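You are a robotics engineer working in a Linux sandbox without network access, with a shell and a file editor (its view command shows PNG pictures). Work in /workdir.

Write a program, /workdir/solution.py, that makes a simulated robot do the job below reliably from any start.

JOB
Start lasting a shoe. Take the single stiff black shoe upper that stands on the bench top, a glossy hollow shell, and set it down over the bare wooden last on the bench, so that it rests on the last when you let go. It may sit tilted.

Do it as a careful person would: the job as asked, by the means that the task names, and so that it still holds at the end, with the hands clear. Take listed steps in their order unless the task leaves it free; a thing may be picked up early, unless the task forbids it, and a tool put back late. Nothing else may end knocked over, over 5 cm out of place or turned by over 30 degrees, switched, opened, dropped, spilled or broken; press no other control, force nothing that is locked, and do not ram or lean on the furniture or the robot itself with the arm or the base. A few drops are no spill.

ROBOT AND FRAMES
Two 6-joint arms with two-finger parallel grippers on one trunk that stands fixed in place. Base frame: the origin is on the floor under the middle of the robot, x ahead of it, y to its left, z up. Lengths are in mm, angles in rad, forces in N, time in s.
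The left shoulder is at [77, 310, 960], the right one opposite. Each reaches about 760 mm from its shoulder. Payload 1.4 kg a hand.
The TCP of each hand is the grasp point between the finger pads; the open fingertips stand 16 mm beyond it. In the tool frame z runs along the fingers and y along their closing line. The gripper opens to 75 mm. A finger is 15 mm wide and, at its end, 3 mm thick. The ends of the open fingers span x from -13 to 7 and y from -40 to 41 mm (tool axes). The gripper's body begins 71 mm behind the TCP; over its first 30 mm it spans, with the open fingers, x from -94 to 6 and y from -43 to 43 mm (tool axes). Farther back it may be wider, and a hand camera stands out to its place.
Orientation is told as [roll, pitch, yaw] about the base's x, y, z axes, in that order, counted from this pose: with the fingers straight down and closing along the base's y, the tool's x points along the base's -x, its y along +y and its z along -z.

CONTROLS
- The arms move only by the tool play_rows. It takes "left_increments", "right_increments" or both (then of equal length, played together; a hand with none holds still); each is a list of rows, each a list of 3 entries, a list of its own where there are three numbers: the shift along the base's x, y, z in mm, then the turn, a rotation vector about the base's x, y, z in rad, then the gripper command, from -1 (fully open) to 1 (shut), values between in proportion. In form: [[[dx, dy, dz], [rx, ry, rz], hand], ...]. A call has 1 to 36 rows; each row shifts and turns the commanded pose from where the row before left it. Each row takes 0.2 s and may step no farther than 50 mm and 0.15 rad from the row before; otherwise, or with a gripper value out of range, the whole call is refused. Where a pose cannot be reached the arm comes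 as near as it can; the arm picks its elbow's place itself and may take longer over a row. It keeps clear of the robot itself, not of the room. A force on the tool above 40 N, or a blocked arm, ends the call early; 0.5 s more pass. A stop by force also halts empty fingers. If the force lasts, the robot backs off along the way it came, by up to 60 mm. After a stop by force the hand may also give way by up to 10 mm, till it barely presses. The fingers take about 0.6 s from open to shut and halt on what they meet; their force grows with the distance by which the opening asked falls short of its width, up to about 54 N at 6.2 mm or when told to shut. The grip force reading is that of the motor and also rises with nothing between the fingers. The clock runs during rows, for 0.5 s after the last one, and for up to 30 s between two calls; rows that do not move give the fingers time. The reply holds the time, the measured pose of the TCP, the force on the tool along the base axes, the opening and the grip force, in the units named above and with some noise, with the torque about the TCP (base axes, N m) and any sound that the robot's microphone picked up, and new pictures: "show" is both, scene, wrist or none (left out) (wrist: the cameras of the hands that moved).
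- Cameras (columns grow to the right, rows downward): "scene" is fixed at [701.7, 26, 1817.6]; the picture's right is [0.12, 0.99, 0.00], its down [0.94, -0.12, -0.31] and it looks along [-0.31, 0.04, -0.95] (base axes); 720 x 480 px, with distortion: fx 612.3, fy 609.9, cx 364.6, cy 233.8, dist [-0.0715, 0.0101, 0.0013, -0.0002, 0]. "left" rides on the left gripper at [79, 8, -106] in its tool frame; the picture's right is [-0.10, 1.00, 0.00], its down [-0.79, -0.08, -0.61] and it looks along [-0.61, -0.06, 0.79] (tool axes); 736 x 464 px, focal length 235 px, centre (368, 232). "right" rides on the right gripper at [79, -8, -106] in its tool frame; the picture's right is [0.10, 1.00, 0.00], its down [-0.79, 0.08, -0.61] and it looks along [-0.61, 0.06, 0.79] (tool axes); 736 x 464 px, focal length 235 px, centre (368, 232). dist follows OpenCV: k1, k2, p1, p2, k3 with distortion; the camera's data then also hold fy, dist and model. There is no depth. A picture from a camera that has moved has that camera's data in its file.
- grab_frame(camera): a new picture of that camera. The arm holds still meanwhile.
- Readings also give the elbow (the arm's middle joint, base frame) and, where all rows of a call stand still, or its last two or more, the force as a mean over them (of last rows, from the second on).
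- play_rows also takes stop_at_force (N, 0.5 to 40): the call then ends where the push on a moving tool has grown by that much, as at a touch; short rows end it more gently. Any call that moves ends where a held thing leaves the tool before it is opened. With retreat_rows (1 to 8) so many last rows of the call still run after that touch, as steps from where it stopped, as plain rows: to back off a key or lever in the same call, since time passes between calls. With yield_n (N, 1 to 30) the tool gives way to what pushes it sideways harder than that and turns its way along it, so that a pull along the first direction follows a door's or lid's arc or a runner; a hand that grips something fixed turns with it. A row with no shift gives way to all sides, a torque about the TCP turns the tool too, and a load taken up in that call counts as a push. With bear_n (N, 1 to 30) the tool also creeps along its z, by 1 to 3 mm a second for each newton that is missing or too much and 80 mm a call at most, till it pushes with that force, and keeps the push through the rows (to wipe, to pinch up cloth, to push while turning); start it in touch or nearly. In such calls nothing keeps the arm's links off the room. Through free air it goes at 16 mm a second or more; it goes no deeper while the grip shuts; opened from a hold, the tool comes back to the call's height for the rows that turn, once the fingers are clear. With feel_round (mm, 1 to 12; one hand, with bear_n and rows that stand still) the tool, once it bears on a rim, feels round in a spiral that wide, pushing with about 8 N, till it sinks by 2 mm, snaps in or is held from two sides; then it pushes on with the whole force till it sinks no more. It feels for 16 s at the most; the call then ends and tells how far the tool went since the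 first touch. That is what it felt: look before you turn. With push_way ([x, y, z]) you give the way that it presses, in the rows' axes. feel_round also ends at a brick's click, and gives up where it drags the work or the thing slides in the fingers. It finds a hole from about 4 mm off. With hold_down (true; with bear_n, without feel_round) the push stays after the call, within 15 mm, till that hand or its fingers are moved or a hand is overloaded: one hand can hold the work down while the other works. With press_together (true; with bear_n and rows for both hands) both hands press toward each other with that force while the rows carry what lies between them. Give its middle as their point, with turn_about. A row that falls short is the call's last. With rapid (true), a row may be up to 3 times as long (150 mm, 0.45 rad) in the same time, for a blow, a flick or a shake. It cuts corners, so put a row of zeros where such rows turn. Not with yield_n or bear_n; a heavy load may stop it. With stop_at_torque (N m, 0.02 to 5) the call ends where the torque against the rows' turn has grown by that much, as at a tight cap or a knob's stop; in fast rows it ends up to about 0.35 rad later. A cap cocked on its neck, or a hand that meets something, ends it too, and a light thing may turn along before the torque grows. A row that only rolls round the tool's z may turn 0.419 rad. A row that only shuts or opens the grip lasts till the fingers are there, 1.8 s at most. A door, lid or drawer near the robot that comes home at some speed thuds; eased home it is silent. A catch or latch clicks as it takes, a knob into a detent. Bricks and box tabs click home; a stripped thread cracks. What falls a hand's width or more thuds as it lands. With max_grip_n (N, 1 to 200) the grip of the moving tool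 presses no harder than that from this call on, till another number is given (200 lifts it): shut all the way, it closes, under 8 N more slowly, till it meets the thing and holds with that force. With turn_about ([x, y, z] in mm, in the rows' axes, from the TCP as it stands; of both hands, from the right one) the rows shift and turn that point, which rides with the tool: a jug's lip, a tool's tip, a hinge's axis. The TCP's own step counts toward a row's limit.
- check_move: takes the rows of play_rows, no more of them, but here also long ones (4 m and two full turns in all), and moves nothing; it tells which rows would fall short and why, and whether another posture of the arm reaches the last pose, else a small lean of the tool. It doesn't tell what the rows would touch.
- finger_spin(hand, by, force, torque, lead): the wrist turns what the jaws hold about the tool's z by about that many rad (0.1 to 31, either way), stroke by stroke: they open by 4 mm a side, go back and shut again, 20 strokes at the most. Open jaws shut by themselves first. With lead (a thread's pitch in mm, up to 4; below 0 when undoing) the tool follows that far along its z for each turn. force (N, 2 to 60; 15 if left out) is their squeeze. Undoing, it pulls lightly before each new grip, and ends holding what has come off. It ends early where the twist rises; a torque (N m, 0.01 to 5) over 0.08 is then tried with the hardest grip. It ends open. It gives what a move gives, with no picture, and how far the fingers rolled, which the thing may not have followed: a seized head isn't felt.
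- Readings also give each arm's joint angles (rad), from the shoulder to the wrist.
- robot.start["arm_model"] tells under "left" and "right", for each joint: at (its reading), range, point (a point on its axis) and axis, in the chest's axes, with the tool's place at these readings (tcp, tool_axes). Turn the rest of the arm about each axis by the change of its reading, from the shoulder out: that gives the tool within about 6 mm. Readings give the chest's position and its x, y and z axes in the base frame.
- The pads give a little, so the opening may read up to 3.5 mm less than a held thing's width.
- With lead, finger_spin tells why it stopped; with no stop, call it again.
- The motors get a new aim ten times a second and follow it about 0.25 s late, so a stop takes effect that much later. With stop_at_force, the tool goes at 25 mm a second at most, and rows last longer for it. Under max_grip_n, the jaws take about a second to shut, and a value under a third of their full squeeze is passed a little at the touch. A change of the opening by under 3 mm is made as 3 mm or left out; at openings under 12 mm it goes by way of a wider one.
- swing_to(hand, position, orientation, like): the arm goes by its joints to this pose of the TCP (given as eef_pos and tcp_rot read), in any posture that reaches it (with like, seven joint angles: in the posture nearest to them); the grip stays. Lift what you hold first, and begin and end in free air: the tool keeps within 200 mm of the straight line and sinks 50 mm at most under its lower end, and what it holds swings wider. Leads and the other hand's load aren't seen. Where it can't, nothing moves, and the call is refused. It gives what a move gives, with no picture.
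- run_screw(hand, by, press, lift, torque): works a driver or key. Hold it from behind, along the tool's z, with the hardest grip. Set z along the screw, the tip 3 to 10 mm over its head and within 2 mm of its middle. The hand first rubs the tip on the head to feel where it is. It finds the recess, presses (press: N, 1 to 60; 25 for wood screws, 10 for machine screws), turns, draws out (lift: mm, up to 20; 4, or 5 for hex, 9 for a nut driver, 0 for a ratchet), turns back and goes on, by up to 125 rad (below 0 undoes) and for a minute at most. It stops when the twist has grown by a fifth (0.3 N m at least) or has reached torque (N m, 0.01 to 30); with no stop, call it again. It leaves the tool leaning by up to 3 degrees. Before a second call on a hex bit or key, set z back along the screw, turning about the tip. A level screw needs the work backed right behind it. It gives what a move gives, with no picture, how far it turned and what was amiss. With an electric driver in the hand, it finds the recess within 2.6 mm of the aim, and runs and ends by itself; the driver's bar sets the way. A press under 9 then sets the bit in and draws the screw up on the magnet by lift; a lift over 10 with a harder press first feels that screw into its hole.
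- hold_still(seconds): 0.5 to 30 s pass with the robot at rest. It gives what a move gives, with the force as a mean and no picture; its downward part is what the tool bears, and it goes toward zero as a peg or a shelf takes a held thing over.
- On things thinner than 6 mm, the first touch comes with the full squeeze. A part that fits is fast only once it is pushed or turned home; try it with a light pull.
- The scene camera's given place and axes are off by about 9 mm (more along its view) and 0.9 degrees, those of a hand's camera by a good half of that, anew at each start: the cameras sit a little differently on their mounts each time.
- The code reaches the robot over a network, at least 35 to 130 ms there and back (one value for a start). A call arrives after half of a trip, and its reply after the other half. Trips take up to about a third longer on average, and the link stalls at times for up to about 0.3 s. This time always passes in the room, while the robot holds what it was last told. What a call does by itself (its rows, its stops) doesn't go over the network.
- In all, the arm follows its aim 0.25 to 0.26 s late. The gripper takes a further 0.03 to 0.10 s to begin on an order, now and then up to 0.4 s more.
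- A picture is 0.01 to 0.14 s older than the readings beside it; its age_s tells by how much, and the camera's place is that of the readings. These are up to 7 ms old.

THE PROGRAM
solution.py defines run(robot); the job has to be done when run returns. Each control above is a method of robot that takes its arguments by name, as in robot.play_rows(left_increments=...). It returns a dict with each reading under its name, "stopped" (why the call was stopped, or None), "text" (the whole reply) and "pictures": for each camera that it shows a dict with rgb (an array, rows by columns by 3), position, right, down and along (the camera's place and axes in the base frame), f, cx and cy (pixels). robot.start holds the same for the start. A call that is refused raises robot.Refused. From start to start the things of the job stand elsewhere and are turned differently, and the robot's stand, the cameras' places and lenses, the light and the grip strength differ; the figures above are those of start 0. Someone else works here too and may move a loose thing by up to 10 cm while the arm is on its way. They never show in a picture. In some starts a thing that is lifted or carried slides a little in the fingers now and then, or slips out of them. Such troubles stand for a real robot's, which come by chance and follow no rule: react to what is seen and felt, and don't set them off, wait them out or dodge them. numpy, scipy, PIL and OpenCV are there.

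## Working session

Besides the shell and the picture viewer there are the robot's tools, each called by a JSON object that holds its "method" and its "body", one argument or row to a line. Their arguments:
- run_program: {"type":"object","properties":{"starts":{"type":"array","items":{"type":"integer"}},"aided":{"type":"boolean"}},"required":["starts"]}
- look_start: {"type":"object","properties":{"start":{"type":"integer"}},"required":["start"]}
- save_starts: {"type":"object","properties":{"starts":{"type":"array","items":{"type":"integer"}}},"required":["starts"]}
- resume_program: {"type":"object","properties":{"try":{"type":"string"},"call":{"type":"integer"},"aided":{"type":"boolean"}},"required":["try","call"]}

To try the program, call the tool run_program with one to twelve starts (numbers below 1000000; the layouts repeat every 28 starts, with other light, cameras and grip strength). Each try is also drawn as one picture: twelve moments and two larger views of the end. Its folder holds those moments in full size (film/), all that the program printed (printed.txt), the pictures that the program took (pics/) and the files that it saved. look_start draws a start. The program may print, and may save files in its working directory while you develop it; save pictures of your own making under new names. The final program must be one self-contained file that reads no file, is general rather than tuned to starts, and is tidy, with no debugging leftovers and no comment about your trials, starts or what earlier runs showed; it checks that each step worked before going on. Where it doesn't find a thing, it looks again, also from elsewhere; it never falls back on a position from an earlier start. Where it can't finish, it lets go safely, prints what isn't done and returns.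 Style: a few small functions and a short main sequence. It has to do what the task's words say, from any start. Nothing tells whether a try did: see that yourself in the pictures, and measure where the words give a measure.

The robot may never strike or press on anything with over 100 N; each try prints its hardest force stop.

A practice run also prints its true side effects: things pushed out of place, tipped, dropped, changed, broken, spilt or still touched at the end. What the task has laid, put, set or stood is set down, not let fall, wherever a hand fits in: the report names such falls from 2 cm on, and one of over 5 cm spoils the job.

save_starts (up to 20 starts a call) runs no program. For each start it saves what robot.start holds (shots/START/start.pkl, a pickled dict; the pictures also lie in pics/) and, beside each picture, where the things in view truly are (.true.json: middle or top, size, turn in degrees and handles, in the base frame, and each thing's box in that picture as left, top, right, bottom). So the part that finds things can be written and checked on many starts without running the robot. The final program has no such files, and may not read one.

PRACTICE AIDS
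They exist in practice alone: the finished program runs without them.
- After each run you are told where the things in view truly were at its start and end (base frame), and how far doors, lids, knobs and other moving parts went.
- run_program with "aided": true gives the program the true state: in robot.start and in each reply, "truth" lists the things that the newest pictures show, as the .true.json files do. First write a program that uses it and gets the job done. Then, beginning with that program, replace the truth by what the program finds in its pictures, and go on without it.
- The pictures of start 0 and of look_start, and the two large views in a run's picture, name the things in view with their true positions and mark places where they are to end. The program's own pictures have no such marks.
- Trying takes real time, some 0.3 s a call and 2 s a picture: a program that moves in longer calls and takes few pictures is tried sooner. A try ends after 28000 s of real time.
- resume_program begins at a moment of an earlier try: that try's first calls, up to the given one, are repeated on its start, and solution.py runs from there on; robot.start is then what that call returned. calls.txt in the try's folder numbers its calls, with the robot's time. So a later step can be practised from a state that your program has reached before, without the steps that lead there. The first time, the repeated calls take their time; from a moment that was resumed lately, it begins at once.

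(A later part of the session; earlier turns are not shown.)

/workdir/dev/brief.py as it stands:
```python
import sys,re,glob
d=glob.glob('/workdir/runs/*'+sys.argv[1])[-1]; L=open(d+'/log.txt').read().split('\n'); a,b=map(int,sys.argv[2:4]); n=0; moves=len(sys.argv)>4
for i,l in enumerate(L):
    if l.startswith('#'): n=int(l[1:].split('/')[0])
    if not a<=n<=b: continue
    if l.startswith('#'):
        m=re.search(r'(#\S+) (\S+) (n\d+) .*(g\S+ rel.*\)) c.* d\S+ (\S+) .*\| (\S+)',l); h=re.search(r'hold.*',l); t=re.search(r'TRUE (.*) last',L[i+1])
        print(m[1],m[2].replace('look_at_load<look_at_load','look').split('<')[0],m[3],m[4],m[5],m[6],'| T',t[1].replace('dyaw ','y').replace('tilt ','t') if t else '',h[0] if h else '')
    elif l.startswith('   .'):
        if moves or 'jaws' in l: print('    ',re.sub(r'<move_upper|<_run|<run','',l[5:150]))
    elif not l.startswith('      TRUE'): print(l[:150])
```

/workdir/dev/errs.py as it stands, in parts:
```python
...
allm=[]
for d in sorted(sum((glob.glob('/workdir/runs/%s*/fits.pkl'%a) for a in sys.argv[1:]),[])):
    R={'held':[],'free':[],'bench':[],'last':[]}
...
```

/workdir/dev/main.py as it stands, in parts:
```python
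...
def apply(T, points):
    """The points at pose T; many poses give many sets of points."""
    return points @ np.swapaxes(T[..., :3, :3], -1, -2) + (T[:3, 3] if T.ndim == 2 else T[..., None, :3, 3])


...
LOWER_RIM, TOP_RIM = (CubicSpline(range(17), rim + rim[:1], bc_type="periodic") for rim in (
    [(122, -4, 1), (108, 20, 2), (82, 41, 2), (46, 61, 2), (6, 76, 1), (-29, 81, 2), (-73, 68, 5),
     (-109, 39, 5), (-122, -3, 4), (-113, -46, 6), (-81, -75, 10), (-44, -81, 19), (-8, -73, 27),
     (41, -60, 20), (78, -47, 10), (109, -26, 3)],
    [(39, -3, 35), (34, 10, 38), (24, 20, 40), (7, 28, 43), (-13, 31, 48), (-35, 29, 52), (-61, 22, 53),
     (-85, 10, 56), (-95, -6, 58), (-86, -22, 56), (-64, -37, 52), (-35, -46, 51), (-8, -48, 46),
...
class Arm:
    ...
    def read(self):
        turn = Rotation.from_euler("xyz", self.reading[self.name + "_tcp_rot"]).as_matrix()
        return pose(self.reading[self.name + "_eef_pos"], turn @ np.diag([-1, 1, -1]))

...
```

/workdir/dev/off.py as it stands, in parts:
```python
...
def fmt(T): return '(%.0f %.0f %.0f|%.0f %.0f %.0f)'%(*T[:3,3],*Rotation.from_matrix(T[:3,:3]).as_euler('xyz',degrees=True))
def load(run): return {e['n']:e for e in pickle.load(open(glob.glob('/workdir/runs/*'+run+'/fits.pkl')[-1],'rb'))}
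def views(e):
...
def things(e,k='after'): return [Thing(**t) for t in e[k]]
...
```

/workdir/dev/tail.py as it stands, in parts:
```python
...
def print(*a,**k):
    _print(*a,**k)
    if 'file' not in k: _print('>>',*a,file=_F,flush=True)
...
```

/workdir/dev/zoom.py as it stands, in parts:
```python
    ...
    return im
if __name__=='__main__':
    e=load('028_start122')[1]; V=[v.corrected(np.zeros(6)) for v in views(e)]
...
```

```bash
cd /workdir/dev && for r in 2801 28015; do echo $r; python3 brief.py 030_start$r 1 99 | awk '/PLAN.*None/{p=1} p' | cut -c1-150; done; for r in 5602 8403 11205 14007 16808 19610 22411 25213 30817 33619; do echo $r $(grep PLAN ../runs/030_start$r/log.txt | tail -1 | cut -c1-15); python3 brief.py 030_start$r 1 99 | grep -B1 -E 'jaws<stays' | grep -v -E 'jaws|^--' | awk '/set_down/{print;n=0;next} n++==0' | cut -c1-120; done
```

```text
2801
PLAN right 12 None near/far 435 710
     132 146.2 jaws<pick r 3 [237.6, -250.5, 1106.7] F [-0.8, -0.9, 0.9] w 24.4 0.0 
#24/137 pick n1 g0.00 rel(-227 -108 2|-0 1 -25) 0.96 1.00 | T  
#25/141 pick n1 g0.00 rel(-227 -107 2|-0 0 -26) 0.96 1.00 | T  
#26/148 pick n1 g0.00 rel(-226 -108 2|-0 0 -26) 0.99 1.00 | T  
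     149 162.3 jaws<shut<lift r 3 [593.4, 79.1, 855.6] F [-0.9, 0.0, 1.6] w 1.7 19.1 
#27/153 lift n1 g0.01 rel(-224 -105 24|1 -1 -26) 0.98 1.00 | T  hold(-0 3 1|-1 -0 1)
#28/157 carry n1 g0.02 rel(-94 -86 107|-1 0 -21) 0.94 0.83 | T  hold(-0 2 1|-1 -0 1)
#29/161 carry n1 g0.02 rel(14 -1 97|-0 2 -1) 0.90 0.97 | T  hold(-0 2 1|-2 -1 1)
#30/167 set_down n1 g0.00 rel(14 6 84|7 15 0) 0.97 1.00 | T  hold(-1 3 1|-2 -1 1)
#31/173 set_down n1 g0.00 rel(14 5 56|6 16 1) 0.97 0.95 | T  hold(-1 3 1|-1 -1 1)
#32/180 set_down n1 g0.02 rel(13 5 48|7 16 1) 0.92 0.96 | T  hold(-1 3 2|-1 -1 1)
     181 189.7 jaws<stays<settle r 3 [592.1, -174.9, 911.3] F [-1.6, -0.4, 1.1] w 5.3 0.1 
#33/184 stays n1 g0.00 rel(13 10 45|11 15 -2) 0.97 0.98 | T  
     185 191.4 jaws<stays<settle r 3 [592.0, -174.7, 911.3] F [-2.1, -0.8, 1.0] w 11.6 0.1 
#34/188 stays n5 g0.00 rel(-10 11 14|-5 -6 6) 0.97 0.90 | T  
     189 193.4 jaws<let_go r 3 [592.7, -174.6, 912.3] F [-1.1, -0.7, 0.7] w 25.4 0.0 
#35/192 caught n1 g0.00 rel(-10 11 14|-5 -6 6) 0.97 0.90 | T  
     193 196.2 jaws<shut<let_go r 3 [591.9, -174.2, 910.5] F [-2.4, -1.3, 0.6] w 0.0 17.1 
#36/199 survey n1 g0.00 rel(-12 12 14|-6 -6 7) 0.96 0.85 | T  
PLAN None
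>> The upper rests on the last.

28015
PLAN right 11 None near/far 340 630
     83 92.9 jaws<pick r 3 [236.9, -250.2, 1107.5] F [1.0, -1.5, 0.4] w 26.8 0.0 
#15/88 pick n1 g0.00 rel(-286 -34 4|-0 1 -39) 0.98 0.99 | T  
#16/92 pick n1 g0.00 rel(-286 -34 3|-0 1 -39) 0.97 1.00 | T  
#17/100 pick n1 g0.00 rel(-285 -35 3|-0 1 -39) 0.98 0.99 | T  
     101 110.8 jaws<shut<lift r 3 [485.7, 98.4, 864.0] F [-1.6, -1.0, 0.9] w 1.6 14.0 
#18/105 lift n1 g0.00 rel(-278 -30 28|1 -2 -39) 0.98 1.00 | T  hold(-5 2 -3|-0 -1 2)
#19/109 carry n1 g0.00 rel(-138 -16 103|-1 1 -30) 0.94 0.90 | T  hold(-4 2 -3|-0 -1 3)
#20/113 carry n1 g0.00 rel(9 2 106|-0 2 -1) 0.96 0.89 | T  hold(-5 2 -4|-0 -1 2)
#21/120 set_down n1 g0.00 rel(13 5 79|6 16 0) 0.91 0.93 | T  hold(-6 2 -4|-0 -2 2)
#22/125 set_down n2 g0.00 rel(13 3 57|6 16 1) 0.96 0.75 | T  hold(-6 2 -4|-1 -2 2)
#23/132 set_down n2 g0.00 rel(14 5 46|6 15 1) 0.96 0.77 | T  hold(-5 2 -4|-0 -1 2)
     133 139.2 jaws<stays<settle r 3 [464.7, -194.9, 917.4] F [-0.5, 0.0, 2.0] w 5.4 0.3 
#24/136 stays n2 g0.00 rel(15 9 45|11 14 -1) 0.98 0.76 | T  
     137 141.0 jaws<stays<settle r 3 [464.6, -194.6, 917.3] F [-0.8, -0.1, 1.5] w 11.4 0.1 
#25/140 stays n6 g0.00 rel(-10 12 16|-4 -5 6) 0.99 0.73 | T  
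     141 143.3 jaws<let_go r 3 [464.6, -194.9, 917.2] F [0.2, -0.9, 1.6] w 25.4 0.0 
#26/144 caught n2 g0.00 rel(-10 12 16|-4 -6 6) 0.98 0.79 | T  
     145 146.4 jaws<shut<let_go r 3 [464.7, -194.9, 918.0] F [0.4, -0.1, 1.0] w 0.0 0.1 
#27/151 survey n1 g0.00 rel(-12 14 15|-4 -6 8) 0.99 0.86 | T  
PLAN None
>> The upper rests on the last.

5602 PLAN right 19 N
#21/119 set_down n1 g0.02 rel(13 6 47|7 16 1) 0.96 0.94 | T  hold(-1 2 -1|-3 1 -4)
#22/123 stays n1 g0.00 rel(13 5 47|7 15 1) 0.97 0.95 | T  
8403 PLAN left 12 No
#21/121 set_down n1 g0.00 rel(15 4 44|5 15 0) 0.81 1.00 | T  hold(-3 2 -1|1 1 3)
#22/125 stays n1 g0.00 rel(15 5 45|11 16 0) 0.81 0.86 | T  
11205 PLAN left 15 No
#11/63 set_down n2 g0.03 rel(16 6 45|6 15 1) 0.83 0.62 | T  hold(-6 -1 1|-0 -1 -6)
#12/67 stays n2 g0.00 rel(16 6 43|10 17 0) 0.82 0.62 | T  
14007 PLAN right 15 N
#20/116 set_down n2 g0.01 rel(15 6 47|6 16 1) 0.95 0.71 | T  hold(-1 -2 -3|-1 1 -6)
#21/120 stays n2 g0.00 rel(16 7 46|6 15 2) 0.98 0.67 | T  
16808 PLAN right 12 N
#22/125 set_down n1 g0.00 rel(15 4 47|6 15 1) 0.96 0.84 | T  hold(-1 2 -1|-0 1 1)
#23/129 stays n2 g0.00 rel(15 6 46|14 16 -0) 0.94 0.78 | T  
#29/158 set_down n1 g0.00 rel(15 6 46|6 15 1) 0.94 0.83 | T  hold(1 2 7|-0 4 1)
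#30/162 stays n2 g0.00 rel(15 6 46|13 15 1) 0.94 0.67 | T  
19610 PLAN left 13 No
#13/75 set_down n1 g0.01 rel(13 8 50|6 16 1) 0.87 0.85 | T  hold(-0 -2 -2|-3 3 -5)
#14/79 stays n1 g0.00 rel(14 5 46|8 16 0) 0.97 0.91 | T  
22411 PLAN right 4 No
#21/119 set_down n2 g0.01 rel(14 5 46|6 16 1) 0.95 0.62 | T  hold(-4 4 -7|1 4 0)
#22/123 stays n2 g0.00 rel(14 5 44|10 16 3) 0.90 0.55 | T  
25213 PLAN right 2 No
#20/116 set_down n2 g0.06 rel(14 4 47|7 16 0) 1.00 0.76 | T  hold(3 -3 -2|-1 1 -1)
#21/120 stays n2 g0.00 rel(12 5 45|12 16 1) 1.00 0.67 | T  
30817 PLAN right 2 No
#10/58 set_down n1 g0.07 rel(14 4 46|6 16 1) 1.00 0.94 | T  hold(-3 -3 -1|-1 -1 1)
#11/62 stays n1 g0.00 rel(16 8 45|11 17 1) 1.00 0.87 | T  
33619 PLAN right 12 N
#22/127 set_down n1 g0.06 rel(15 5 46|6 15 1) 0.89 0.81 | T  hold(1 2 -3|-1 -0 1)
#23/131 stays n1 g0.00 rel(13 7 43|8 16 -0) 0.90 0.89 | T  
```

View /workdir/runs/030_start28015/film.png

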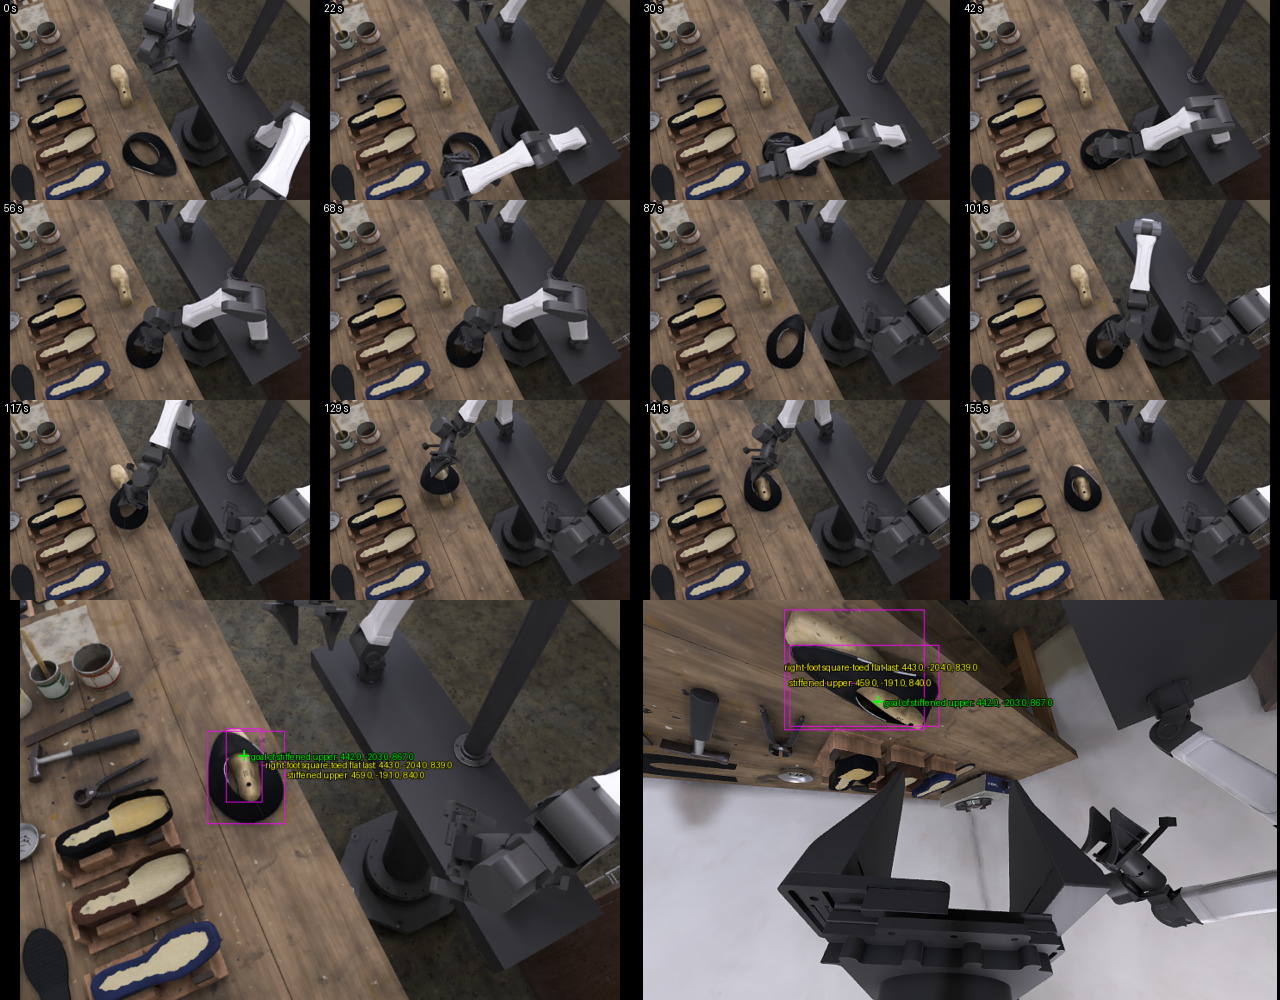

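```bash
cd /workdir/dev && cat > heel.py <<'E'
from off import *
import sys
def rel(e):
    U,L=things(e); T=np.linalg.inv(L.pose)@U.pose
    return T
def line(T):
    e=Rotation.from_matrix(T[:3,:3]).as_euler('xyz',degrees=True); h=apply(T,TOP_RIM(np.array([6.5,8,0])))
    return '(%2.0f %4.1f %2.0f|%2.0f %2.0f %4.1f) L[%3.0f %4.1f %3.0f] H[%3.0f %4.1f %3.0f] F[%2.0f %4.1f %2.0f]'%(*T[:3,3],*e,*h.ravel())
if __name__=='__main__':
  for p in sorted(sum((glob.glob('/workdir/runs/%s*/fits.pkl'%a) for a in sys.argv[1:]),[])):
    E=pickle.load(open(p,'rb')); log=open(p.replace('fits.pkl','log.txt')).read().split('\n'); pin=None; info={}; n=0
    for l in log:
        if l.startswith('PLAN') and len(l.split())>2: pin=int(l.split()[2])
        if l.startswith('#'): n=int(l[1:].split('/')[0]); info[n]=[pin,None]
        if 'jaws<stays' in l: info[n][1]=float(l.split(' w ')[1].split()[0])
    E={e['n']:e for e in E}
    for n,(pin,w) in info.items():
        if w and w<8 and pin<=12:
            k=n+1
            while info[k][1] and info[k][1]>8: k+=1
            print(p.split('/')[-2][4:],'p%d'%pin,line(rel(E[n])),'>',line(rel(E[n+1]))[:57],'> %d'%(k-n),line(rel(E[k]))[:24])
E
python3 heel.py 028 029 030 | sort -k2,2 -s | sed 's/start//'
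```

```text
116 p0 (12  5.7 46| 7 15  0.7) L[-44 14.9 119] H[-64 -8.2 126] F[59 -0.9 68] > (13  5.5 46| 8 16  0.7) L[-42 13.4 121] H[-62 -9.7 127] F > 4 (13  5.3 46| 9 16  1.0) 
130 p0 (16  6.4 46| 6 15  1.4) L[-41 15.9 119] H[-60 -7.5 126] F[63  0.9 69] > (15  6.2 45| 9 16  1.4) L[-40 13.0 120] H[-60 -10.4 126]  > 4 (15  6.3 45| 9 16  1.1) 
144 p0 (15  0.1 48| 6 16  1.1) L[-41  9.5 121] H[-61 -13.8 128] F[62 -5.9 70] > (15 -1.4 48|12 18  4.1) L[-38 -0.4 124] H[-57 -24.7 130]  > 2 (16 -1.0 45|16 17  4.2) 
144 p0 (12  7.7 45| 6 16  1.1) L[-45 17.0 118] H[-64 -6.3 125] F[59  1.7 67] > (11  7.3 45| 6 16  0.9) L[-45 17.6 119] H[-65 -5.6 126] F > 4 (11  7.5 45| 6 16  1.1) 
144 p0 (12 -2.7 49| 7 15  0.7) L[-45  6.6 122] H[-65 -16.5 128] F[59 -9.3 72] > (13 -2.2 48|12 16  0.2) L[-43  2.3 122] H[-64 -20.7 126]  > 2 (13  3.3 46|24 16 -3.3) 
144 p0 (12  7.9 45| 7 16  0.8) L[-44 17.3 119] H[-64 -5.9 126] F[59  1.4 67] > (17  6.0 46| 5 17 -0.6) L[-37 18.8 121] H[-57 -3.8 130] F > 2 (17  6.4 46|16 18 -0.2) 
144 p0 ( 9 11.6 47| 5 15  3.5) L[-49 19.5 120] H[-67 -4.5 127] F[56  8.2 71] > ( 9 10.8 47| 5 14  3.0) L[-50 19.1 119] H[-68 -4.8 126] F > 4 ( 7 10.6 46| 4 14  2.9) 
153 p1 (12 10.5 48| 7 15  0.7) L[-45 20.2 121] H[-64 -3.0 127] F[59  4.1 71] > (11 11.1 44| 5 14 -0.3) L[-47 23.3 116] H[-67  0.5 123] F > 4 (10 11.4 44| 5 14 -0.4) 
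153 p1 (16 -2.0 45| 6 16  1.0) L[-40  7.8 119] H[-59 -15.5 126] F[63 -7.9 68] > (19 -2.8 45|13 16  2.1) L[-37 -0.5 119] H[-57 -24.1 124]  > 2 (17 -2.7 45|20 17  2.0) 
153 p1 (12  7.4 45| 6 16  0.6) L[-44 17.3 119] H[-64 -5.8 126] F[59  1.0 68] > (14 10.3 42| 7 13  0.0) L[-46 20.4 113] H[-66 -2.5 118] F > 3 (12  9.3 38|-7 12  1.5) 
157 p1 (14 11.6 47| 6 15  1.7) L[-44 20.9 120] H[-63 -2.6 126] F[60  6.5 70] > (-16 11.9 14|-3 -5  5.8) L[-96 23.6  61] H[-115 -0.8  64] > 1 (-16 11.9 14|-3 -5  5.8)
148 p10 (12 12.8 48| 6 15  0.9) L[-44 22.3 122] H[-64 -0.9 128] F[59  6.6 71] > ( 4 16.0 40|-22 14  6.2) L[-61 45.2 100] H[-77 24.0 117]  > 1 ( 4 16.0 40|-22 14  6.2)
151 p10 (12  1.5 49| 7 16  1.4) L[-44 10.1 123] H[-63 -13.3 130] F[59 -4.5 71] > (16 -4.9 53| 6 14 -1.9) L[-41  8.1 125] H[-62 -14.2 132]  > 2 (12 -0.4 47|21 17 -3.1) 
151 p10 (13  7.7 47| 6 15  0.1) L[-44 18.3 120] H[-64 -4.6 127] F[59  1.0 70] > (12  8.3 46| 6 16  0.4) L[-44 18.6 120] H[-64 -4.4 127] F > 4 (12  8.5 46| 6 16 -0.7) 
159 p10 (17 -1.3 49| 7 16  1.0) L[-39  7.8 123] H[-58 -15.4 130] F[64 -7.6 72] > (17  0.5 46|11 17  1.4) L[-37  5.3 122] H[-56 -18.1 128]  > 2 (18  1.5 47|20 17  0.9) 
159 p10 (12  8.3 49| 7 16  0.7) L[-44 17.6 123] H[-64 -5.5 129] F[59  1.8 71] > (11  8.1 49| 5 16  0.7) L[-45 19.2 123] H[-64 -3.9 130] F > 4 (10  7.8 49| 5 17  0.5) 
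155 p11 (13 10.1 47| 7 15  0.7) L[-44 19.8 120] H[-63 -3.4 127] F[60  3.8 70] > (12 11.1 45| 3 15 -0.8) L[-45 25.9 117] H[-64  3.4 125] F > 2 (-12  9.4 16|-3 -5  4.4)
28015 p11 (14  5.3 46| 6 15  1.3) L[-43 14.6 120] H[-62 -8.7 126] F[61 -0.5 69] > (15  9.4 45|11 14 -1.1) L[-43 16.7 118] H[-64 -5.8 122] F > 2 (-10 12.0 16|-4 -5  6.0)
113 p12 (13  6.7 48| 7 16  1.3) L[-44 15.5 122] H[-63 -7.8 128] F[60  0.6 71] > (13  6.6 48| 6 16  1.0) L[-44 16.1 122] H[-63 -7.1 129] F > 4 (13  6.2 49| 6 16 -0.0) 
115 p12 (15  4.6 46| 6 15  0.8) L[-42 14.5 119] H[-62 -8.7 126] F[62 -1.5 69] > (15  5.4 44| 5 16  1.5) L[-42 15.5 117] H[-61 -7.9 124] F > 4 (15  5.2 43| 4 16 -0.3) 
148 p12 (15 -2.1 49| 6 15  1.0) L[-42  7.3 122] H[-61 -15.9 129] F[62 -8.2 72] > (14  4.6 45|16 16 -1.1) L[-41  6.7 120] H[-62 -15.7 123]  > 4 (15  3.8 45|17 16 -1.4) 
151 p12 (14  0.6 48| 6 15  0.8) L[-43 10.3 122] H[-63 -12.9 129] F[60 -5.6 71] > (13  5.1 46| 9 16 -0.5) L[-43 13.1 120] H[-64 -9.7 126] F > 4 (13  5.2 46|10 16 -0.9) 
159 p12 (17 -0.1 47| 6 15  0.3) L[-39 10.2 120] H[-59 -12.8 127] F[64 -6.7 70] > (15  4.6 43|15 18 -0.9) L[-38  7.9 119] H[-59 -14.6 124]  > 2 (16  4.6 43|17 18 -0.9) 
159 p12 (14  6.4 46| 6 15  0.7) L[-43 16.4 120] H[-62 -6.8 126] F[61  0.3 69] > (13  8.3 43| 8 16  0.1) L[-42 16.6 118] H[-62 -6.4 124] F > 4 (13  7.9 44| 8 16 -0.6) 
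16808 p12 (15  3.9 47| 6 15  1.0) L[-42 13.6 119] H[-62 -9.7 126] F[62 -2.1 70] > (15  5.9 46|14 16 -0.3) L[-41  9.5 121] H[-62 -13.2 125]  > 3 (15  5.2 45|19 16 -0.8) 
16808 p12 (15  5.9 46| 6 15  0.7) L[-42 15.7 120] H[-62 -7.4 126] F[61 -0.4 70] > (15  6.3 46|13 15  1.0) L[-42  9.3 120] H[-62 -13.9 124]  > 4 (15  5.8 45|13 15  0.9) 
2801 p12 (13  5.3 48| 7 16  1.5) L[-43 13.9 122] H[-62 -9.5 128] F[60 -0.7 70] > (13  9.6 45|11 15 -1.6) L[-44 17.2 119] H[-65 -5.2 123] F > 2 (-10 11.2 14|-5 -6  5.7)
33619 p12 (15  4.7 46| 6 15  0.8) L[-42 14.6 119] H[-61 -8.6 125] F[62 -1.4 69] > (13  7.1 43| 8 16 -0.1) L[-42 16.0 118] H[-62 -6.9 124] F > 4 (14  6.9 43| 8 16 -1.3) 
8403 p12 (15  3.9 44| 5 15  0.5) L[-43 15.0 117] H[-63 -8.0 123] F[61 -1.9 67] > (15  5.2 45|11 16  0.4) L[-41 11.0 119] H[-62 -12.1 124]  > 4 (15  4.7 45|14 15  0.8) 
153 p2 (17  0.2 48| 6 15  1.1) L[-40  9.6 121] H[-59 -13.6 128] F[64 -5.7 71] > (17  4.1 45|12 17  1.6) L[-38  7.6 120] H[-58 -15.9 125]  > 4 (17  3.6 45|14 17  1.8) 
25213 p2 (14  4.2 47| 7 16  0.3) L[-43 14.0 120] H[-63 -9.0 127] F[60 -2.7 70] > (12  5.4 45|12 16  0.7) L[-43  9.8 119] H[-64 -13.4 124]  > 4 (12  5.4 45|12 16  0.6) 
30817 p2 (14  3.9 46| 6 16  1.2) L[-43 13.2 120] H[-62 -10.1 127] F[61 -2.0 69] > (16  7.6 45|11 17  1.3) L[-39 12.0 120] H[-58 -11.3 126]  > 4 (16  7.5 44|11 17  1.3) 
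151 p4 (14 -1.7 47| 7 15  1.5) L[-44  7.0 120] H[-63 -16.4 126] F[61 -7.5 70] > (14 -0.4 45|14 16  1.5) L[-41  1.3 120] H[-61 -22.1 125]  > 2 (14  0.0 44|19 16  1.6) 
151 p4 (13  7.7 46| 7 16  0.6) L[-43 17.4 120] H[-62 -5.7 127] F[60  1.2 69] > (16 13.5 42|-4 17 -0.7) L[-39 34.1 114] H[-58 12.0 125] F > 1 (16 13.5 42|-4 17 -0.7) 
151 p4 (13  4.6 46| 7 15  1.1) L[-45 13.9 119] H[-64 -9.4 125] F[59 -1.5 69] > (13  5.6 45|12 16  1.3) L[-43  9.4 120] H[-62 -13.9 125]  > 4 (13  6.3 45|14 17  1.6) 
159 p4 (11  1.2 48| 6 15  0.9) L[-46 10.9 122] H[-65 -12.3 128] F[58 -4.8 71] > (10  7.3 46|12 15 -0.4) L[-47 12.4 119] H[-68 -10.3 124]  > 4 (11  7.4 46|12 15 -0.7) 
22411 p4 (14  5.1 46| 6 16  1.4) L[-42 14.1 120] H[-61 -9.3 127] F[61 -0.7 68] > (14  4.7 44|10 16  2.6) L[-42  8.7 119] H[-61 -15.1 124]  > 4 (14  5.1 45|11 17  3.2) 
118 p6 (14  6.2 47| 7 16  1.0) L[-42 15.0 121] H[-62 -8.2 128] F[61 -0.3 70] > (14  7.9 45| 9 17  1.0) L[-40 14.6 121] H[-59 -8.6 127] F > 4 (15  8.1 46| 9 17  1.4) 
```

```bash
cd /workdir/dev; wc -l main.py; sed -n 1,330p main.py
```

```text
962 main.py
"""Set the stiff black shoe upper down over the wooden last, toe over toe.

Both things are found by fitting their outlines to the pictures. One hand pinches the
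upper's wall at the opening and carries it while the other hand's camera watches. Where
no single pinch reaches both places, the upper is set on the bench and taken anew.
Poses are 4 x 4 matrices in the base frame; a thing's own x runs from heel to toe.
"""
from contextlib import suppress
from copy import copy
from dataclasses import dataclass, replace
from itertools import combinations, product

import cv2
import numpy as np
from scipy.interpolate import CubicSpline
from scipy.linalg import block_diag
from scipy.ndimage import map_coordinates, zoom
from scipy.spatial import KDTree
from scipy.spatial.transform import Rotation

BENCH = 800.0            # height of the bench top
LOW = 30.0               # the upper travels this far over bare bench
BACK_ROW = 135.0         # height kept over the things at the back of the bench
JAWS_APART = 0.33        # gripper command for an opening of 25 mm
GRIP_FORCE = 15          # N
ENOUGH = 0.04            # the least margin to a joint's limit with which a move is planned, in rad
ROUNDS = 14              # of looking and moving the upper, at the most
SIDE = {"left": 1, "right": -1}


class Setback(Exception):
    """A step did not work out."""


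# ---------------------------------------------------------------- poses

def pose(position=(0, 0, 0), turn=(0, 0, 0)):
    """A pose from a position and a rotation vector or matrix."""
    T = np.eye(4)
    T[:3, :3] = (Rotation.from_matrix if np.ndim(turn) == 2 else Rotation.from_rotvec)(turn).as_matrix()
    T[:3, 3] = position
    return T


def level(x, y, yaw):
    """The pose of a thing standing on the bench; arrays give many poses."""
    T = np.tile(np.eye(4), np.broadcast(x, y, yaw).shape + (1, 1))
    T[..., 0, 0], T[..., 0, 1], T[..., 1, 0], T[..., 1, 1] = np.cos(yaw), -np.sin(yaw), np.sin(yaw), np.cos(yaw)
    T[..., 0, 3], T[..., 1, 3], T[..., 2, 3] = x, y, BENCH
    return T


def heading(T):
    return np.arctan2(T[..., 1, 0], T[..., 0, 0])


def below(T):
    """The pose on the bench under T."""
    return level(T[..., 0, 3], T[..., 1, 3], heading(T))


def height(T):
    return T[2, 3] - BENCH


def apply(T, points):
    """The points at pose T; many poses give many sets of points."""
    return points @ np.swapaxes(T[..., :3, :3], -1, -2) + (T[:3, 3] if T.ndim == 2 else T[..., None, :3, 3])


def nudge(T, step):
    """T shifted and turned about its own origin; step is a shift and a rotation vector."""
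    return pose(T[:3, 3] + step[:3], pose(turn=step[3:])[:3, :3] @ T[:3, :3])


def between(A, B):
    """The step that nudges A onto B."""
    return np.r_[B[:3, 3] - A[:3, 3], Rotation.from_matrix(B[:3, :3] @ A[:3, :3].T).as_rotvec()]


def raised(T, height):
    T = T.copy()
    T[..., 2, 3] += height
    return T


def size(step):
    """How far a step moves the ends of a shoe, in mm."""
    return np.linalg.norm(step[:3]) + 100 * np.linalg.norm(step[3:])


def unit(v):
    return v / np.linalg.norm(v)


# ---------------------------------------------------------------- shapes

# The upper's wall runs straight from its lower rim to its top rim: 16 stations from the toe round the left.
LOWER_RIM, TOP_RIM = (CubicSpline(range(17), rim + rim[:1], bc_type="periodic") for rim in (
    [(122, -4, 1), (108, 20, 2), (82, 41, 2), (46, 61, 2), (6, 76, 1), (-29, 81, 2), (-73, 68, 5),
     (-109, 39, 5), (-122, -3, 4), (-113, -46, 6), (-81, -75, 10), (-44, -81, 19), (-8, -73, 27),
     (41, -60, 20), (78, -47, 10), (109, -26, 3)],
    [(39, -3, 35), (34, 10, 38), (24, 20, 40), (7, 28, 43), (-13, 31, 48), (-35, 29, 52), (-61, 22, 53),
     (-85, 10, 56), (-95, -6, 58), (-86, -22, 56), (-64, -37, 52), (-35, -46, 51), (-8, -48, 46),
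     (15, -43, 42), (32, -31, 37), (39, -16, 35)]))

# Cross-sections of the last: x, its lean, middle y, half width, its taper, bottom z, top z.
LAST_SECTIONS = np.array([
    (-117, 7, 2, 0, 0, 4, 63), (-115, 10, 2, 15, 8, 3, 76), (-98, 3, 1, 31, 18, -2, 79),
    (-63, 0, 0, 34, 19, -4, 79), (-22, 4, -4, 34, 18, -3, 75), (10, 0, -3, 40, 17, -4, 58),
    (44, 0, 0, 44, 9, -6, 40), (81, 1, 2, 39, 8, -3, 31), (107, 1, 3, 30, 5, -2, 26),
    (116, 0, 3, 19, 7, 4, 20), (117, 0, 5, 1, 0, 11, 11)])

# The outline of a finger as its hand's camera sees it, from the pad's face round the tip to its back.
FINGER = np.array([(-39, 1.7, -24), (-23, 0.3, -7.5), (-5.3, 0.5, 16.8), (6.9, 0.3, 16.3), (7.8, 2.8, 14.7),
                   (8.5, 7, -12.5), (8, 16, -33)])

MIDDLE = np.array([0, 0, 29])  # of the upper
SEAT = pose((14, 5.5, 46), (0.11, 0.27, 0))  # the upper resting on the last, in the last's frame
SET_WITHIN = np.array([2.2, 1.2, 2.2, 0.025, 0.03, 0.035])  # how closely it is set there


def upper_mesh():
    s, t = np.arange(64) / 4, np.linspace(0, 1, 4)[:, None, None]
    return (1 - t) * LOWER_RIM(s) + t * TOP_RIM(s)


def last_mesh():
    sections = CubicSpline(range(11), LAST_SECTIONS, bc_type="natural")(np.linspace(0, 10, 31))
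    x, lean, y, width, taper, bottom, top = sections.T[..., None]
    around = np.arange(20) * np.pi / 10
    across, up = (np.sign(v) * np.abs(v) ** 0.7 for v in (np.cos(around), np.sin(around)))
    t = (1 + up) / 2
    return np.stack([x + lean * t, y + (width - taper * t) * across, np.maximum(bottom + (top - bottom) * t, 0)], -1)


def box(xs, ys, zs):
    return np.array(list(product(xs, ys, zs)), float)


def hand_parts(opening):
    """Convex pieces of a hand in its tool frame: fingers, body, wrist and camera."""
    neck = box((-22, 6), (0, 7), (-10,))
    finger = np.r_[neck, box((-7, 7), (0, 3), (16,))], np.r_[neck, box((-88, 0), (0, 26), (-57, -71))]
    return [(part + (0, opening / 2, 0)) * (1, side, 1) for part in finger for side in (1, -1)] + [
        box((-90, 4), (-44, 44), (-71, -101)), box((-85, -3), (-40, 40), (-101, -210)),
        box((-20, 40, 100), (-14, 14), (-100, -130))]


def pinch(station, lean, face):
    """The tool's pose on the upper with the wall between the pads, leaning along the wall."""
    down = LOWER_RIM(station) - TOP_RIM(station)
    normal = unit(np.cross(down, 0.7 * TOP_RIM(station, 1) + 0.3 * LOWER_RIM(station, 1)))
    down = unit(np.cross(TOP_RIM(station, 1), normal))
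    y, z = face * normal, apply(pose(turn=normal * lean), down)
    return pose(TOP_RIM(station) + down * (3 + 8 * np.cos(lean)) - 8 * z, np.c_[np.cross(y, z), y, z])


def clearance(thing, tools):
    """How near the open hand comes to the thing at each of these tool poses, up to 15 mm."""
    points = apply(np.linalg.inv(thing.pose) @ tools, HAND_SKIN)
    return np.minimum(SKIN[thing.name].query(points, distance_upper_bound=15)[0].min(-1), 15)


def room(thing, tools):
    """The least clearance on the way into each of these pinches."""
    return np.min([clearance(thing, tools @ pose((0, 0, -back))) for back in (0, 12, 24)], 0)


def open_pinches():
    """The pinches that the open hand can slide into, with their room and their give."""
    choices = np.array(list(product(GIVE, np.radians(range(-50, 41, 10)), (1, -1))))
    pinches = np.array([pinch(*choice) for choice in choices])
    gaps = room(Thing("upper", np.eye(4)), pinches)
    return pinches[gaps > 7.5], gaps[gaps > 7.5], np.array([GIVE[station] for station in choices[gaps > 7.5, 0]])


@dataclass(frozen=True)
class Thing:
    """The upper or the last. Pinched at grip, the upper flattens along the closing line by the share give."""

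    name: str
    pose: np.ndarray
    grip: np.ndarray = None
    give: float = 0.0

    def surface(self):
        points = apply(self.pose, MESH[self.name])
        return points + self.give * self.flattening(points)

    def flattening(self, points):
        if self.grip is None:
            return 0 * points
        _, across, _, origin = (self.pose @ self.grip)[:3].T
        return ((origin - points) @ across)[..., None] * across


MESH = {"upper": upper_mesh(), "last": last_mesh()}
SKIN = {name: KDTree(zoom(np.concatenate([mesh, mesh[:, :1]], 1), (60 / len(mesh), 3, 1), order=1).reshape(-1, 3))
        for name, mesh in MESH.items()}
RIM, HAND = LOWER_RIM(range(16)), np.concatenate(hand_parts(25))
HAND_SKIN = np.concatenate([np.linspace(a, b, int(np.linalg.norm(a - b) / 6) + 2)
                            for part in hand_parts(25)[:5] for a, b in combinations(part, 2)])

# Stations at which the wall may be pinched, and the share by which that flattens the upper.
GIVE = {3.9: 0, 5.4: 0, 10.5: 0, 3.5: 0.12, 4.5: 0.3, 5: 0.3, 6: 0.3, 6.5: 0.3, 9: 0.3, 9.7: 0.12, 11: 0.2, 11.5: 0.2}
PINCHES, PINCH_ROOM, PINCH_GIVE = open_pinches()
STAND_OFF = pose((0, 0, -42))    # from a pinch: the fingertips just clear of the rim
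LOOK_OFF = pose((-20, 0, -95))   # from a pinch: the upper in full view of the hand's camera


# ---------------------------------------------------------------- arms

class Arm:
    """One arm. Its methods take true poses; error is what the pictures add to its readings."""

    UPRIGHT = np.array([-0.14, -0.45, 1.71, 1.21, 0.96, -0.63])  # drawn back, the fingers before the wall
    REST = np.array([-0.14, -0.45, 1.71, 1.51, 0.96, -0.63])  # drawn back, the camera on the bench
    SLACK = np.array([25, 25, 25, 0.07, 0.07, 0.07])  # the most that the soft joints trail their command
    FRICTION = np.array([4, 12, 6, 5, 4, 4]) / 1000  # how far friction keeps each joint behind its command
    GAUGE = 264.0, 245.0, 60.0, 73.9  # upper arm, forearm, its offset, wrist

    def __init__(self, robot, name):
        self.robot, self.name, self.side = robot, name, SIDE[name]
        self.limits = np.delete(robot.start["arm_model"][name]["range"], 2, 0)
        self.shoulder = np.array([60.0, 300.0 * self.side, 960.0])
        self.reading, self.error, self.grip = robot.start, np.zeros(6), -1.0
        self.load = None  # from reaching for the upper till drawn back from it: the tool's pose on it
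        self.command, self.lag = self.read(), np.zeros(6)

    def read(self):
        turn = Rotation.from_euler("xyz", self.reading[self.name + "_tcp_rot"]).as_matrix()
        return pose(self.reading[self.name + "_eef_pos"], turn @ np.diag([-1, 1, -1]))

    def tool(self):
        return nudge(self.read(), self.error)

    def solve(self, T):
        """Joint angles for tool poses, and their least margin to a limit (negative: out of reach)."""
        upper, fore, offset, hand = self.GAUGE
        x, y, z = (T[..., :3, k] for k in range(3))
        wrist = T[..., :3, 3] - 44 * x - 166.3 * z - self.shoulder
        swing = np.arctan2(wrist[..., 1], wrist[..., 0])
        c, s = np.cos(swing), np.sin(swing)
        dip = np.arctan2(-z[..., 2], z[..., 0] * c + z[..., 1] * s)
        yaw = np.arcsin(np.clip(z[..., 1] * c - z[..., 0] * s, -1, 1))
        up = np.stack([c * np.sin(dip), s * np.sin(dip), np.cos(dip)], -1)
        roll = np.arctan2((y * up).sum(-1), -(x * up).sum(-1))
        out = np.hypot(wrist[..., 0], wrist[..., 1]) - 20 - hand * np.cos(dip)
        high = wrist[..., 2] + hand * np.sin(dip)
        lower = np.hypot(fore, offset)
        spare = upper + lower - 8 - np.hypot(out, high)  # the elbow is never quite straightened
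        span = upper + lower - 8 - np.maximum(spare, 0)
        lift = np.arctan2(out, high) - np.arccos(np.clip((upper**2 + span**2 - lower**2) / (2 * upper * span), -1, 1))
        bend = np.arccos(np.clip((span**2 - upper**2 - lower**2) / (2 * upper * lower), -1, 1)) + np.arctan2(offset, fore)
        q = np.stack([-self.side * swing, lift, bend, dip + np.pi / 2 - lift - bend,
                      np.pi / 2 + self.side * yaw, -self.side * roll], -1)
        margin = np.minimum(q - self.limits[:, 0], self.limits[:, 1] - q).min(-1)
        return q, np.minimum(margin - 0.02, spare / 150)

    def forward(self, q):
        upper, fore, offset, hand = self.GAUGE
        return (pose(self.shoulder, (0, 0, -self.side * q[0])) @ pose((20, 0, 0), (0, q[1], 0))
                @ pose((0, 0, upper), (0, q[2] - np.pi / 2, 0)) @ pose((fore, 0, offset), (0, q[3], 0))
                @ pose((hand, 0, 0), (0, 0, self.side * (q[4] - np.pi / 2)))
                @ pose(turn=(-self.side * q[5], 0, 0)) @ pose((166.3, 0, -44), (0, np.pi / 2, 0)))

    def within_limits(self, q):
        return np.clip(q, self.limits[:, 0] + 0.02, self.limits[:, 1] - 0.02)

    def nearest(self, T):
        """T, or a pose near it that the arm can take."""
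        return self.forward(self.within_limits(self.solve(T)[0]))

    def play(self, commands, pace, **options):
        """Send the tool through commanded poses, pace mm a row at the most."""
        rows = []
        for T in map(self.nearest, commands):
            step = between(self.command, T)
            count = max(1, int(np.ceil(max(np.linalg.norm(step[:3]), 300 * np.linalg.norm(step[3:])) / pace)))
            rows += [[(step[:3] / count).tolist(), (step[3:] / count).tolist(), self.grip]] * count
            self.lag = np.clip(self.lag + self.solve(T)[0] - self.solve(self.command)[0], -self.FRICTION, self.FRICTION)
            self.command = T
        for first in range(0, len(rows), 36):
            self.reading = self.robot.play_rows(**{self.name + "_increments": rows[first:first + 36]}, **options)
            if self.reading["stopped"] or "out of reach" in self.reading["text"]:
                self.command = self.read()
                raise Setback(f"the {self.name} arm was stopped: {self.reading['stopped'] or 'out of reach'}")

    def move(self, poses, pace=25):
        """Move through true poses, as steps from where the tool is now; joints that turn back are led by their friction."""
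        slack = np.clip(between(self.read(), self.command), -self.SLACK, self.SLACK)
        aims = np.array([nudge(T, slack - self.error) for T in (self.tool(), *poses)])
        q, lag, commands = self.solve(aims)[0], self.lag, []
        for k, turn in enumerate(np.diff(q, axis=0)):
            lag = np.clip(lag + 4 * turn, -self.FRICTION, self.FRICTION)
            lead = between(self.forward(q[k]), self.forward(q[k] + lag - self.lag))
            commands += [nudge(T, lead) for T in aims[k + (k > 0):k + 2]]
        self.play(commands, pace)

    def creep(self, T):
        """Move straight to a true pose, in short legs that each make good the one before."""
        start = self.tool()
        step = between(start, T)
        for share in np.linspace(0, 1, int(size(step) / 14) + 2)[1:]:
            self.move([nudge(start, share * step)], 5)

    def swing(self, q):
        """Move by the joints, through free air."""
        start, q = self.solve(self.command)[0], self.within_limits(q)
        way = np.array([self.forward(v) for v in np.linspace(start, q, int(np.abs(q - start).max() / 0.07) + 2)])
        lowest = apply(way, HAND)[..., 2].min(-1)
        self.play(raised(way, np.maximum(lowest[[0, -1]].min() - lowest, 0))[1:], 42)

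    def jaws(self, grip):
        self.grip = grip
        self.play([self.command] * 3, 1, max_grip_n=GRIP_FORCE)

    def opening(self):
        return self.reading[self.name + "_grip_width"]

    def holds(self):
        return self.grip == 1 and self.opening() > 0.25 and self.reading[self.name + "_grasp_force"] > 4

    def parts(self):
        """Convex pieces of the hand and the forearm, in the base frame."""
        parts = [apply(self.tool(), part) for part in hand_parts(self.opening())]
        link = box((-45, 45), (-45, 45), (-45, 60))
        return parts + [np.r_[link + self.reading[self.name + "_elbow"], link + apply(self.tool(), np.array([-44, 0, -200]))]]
```

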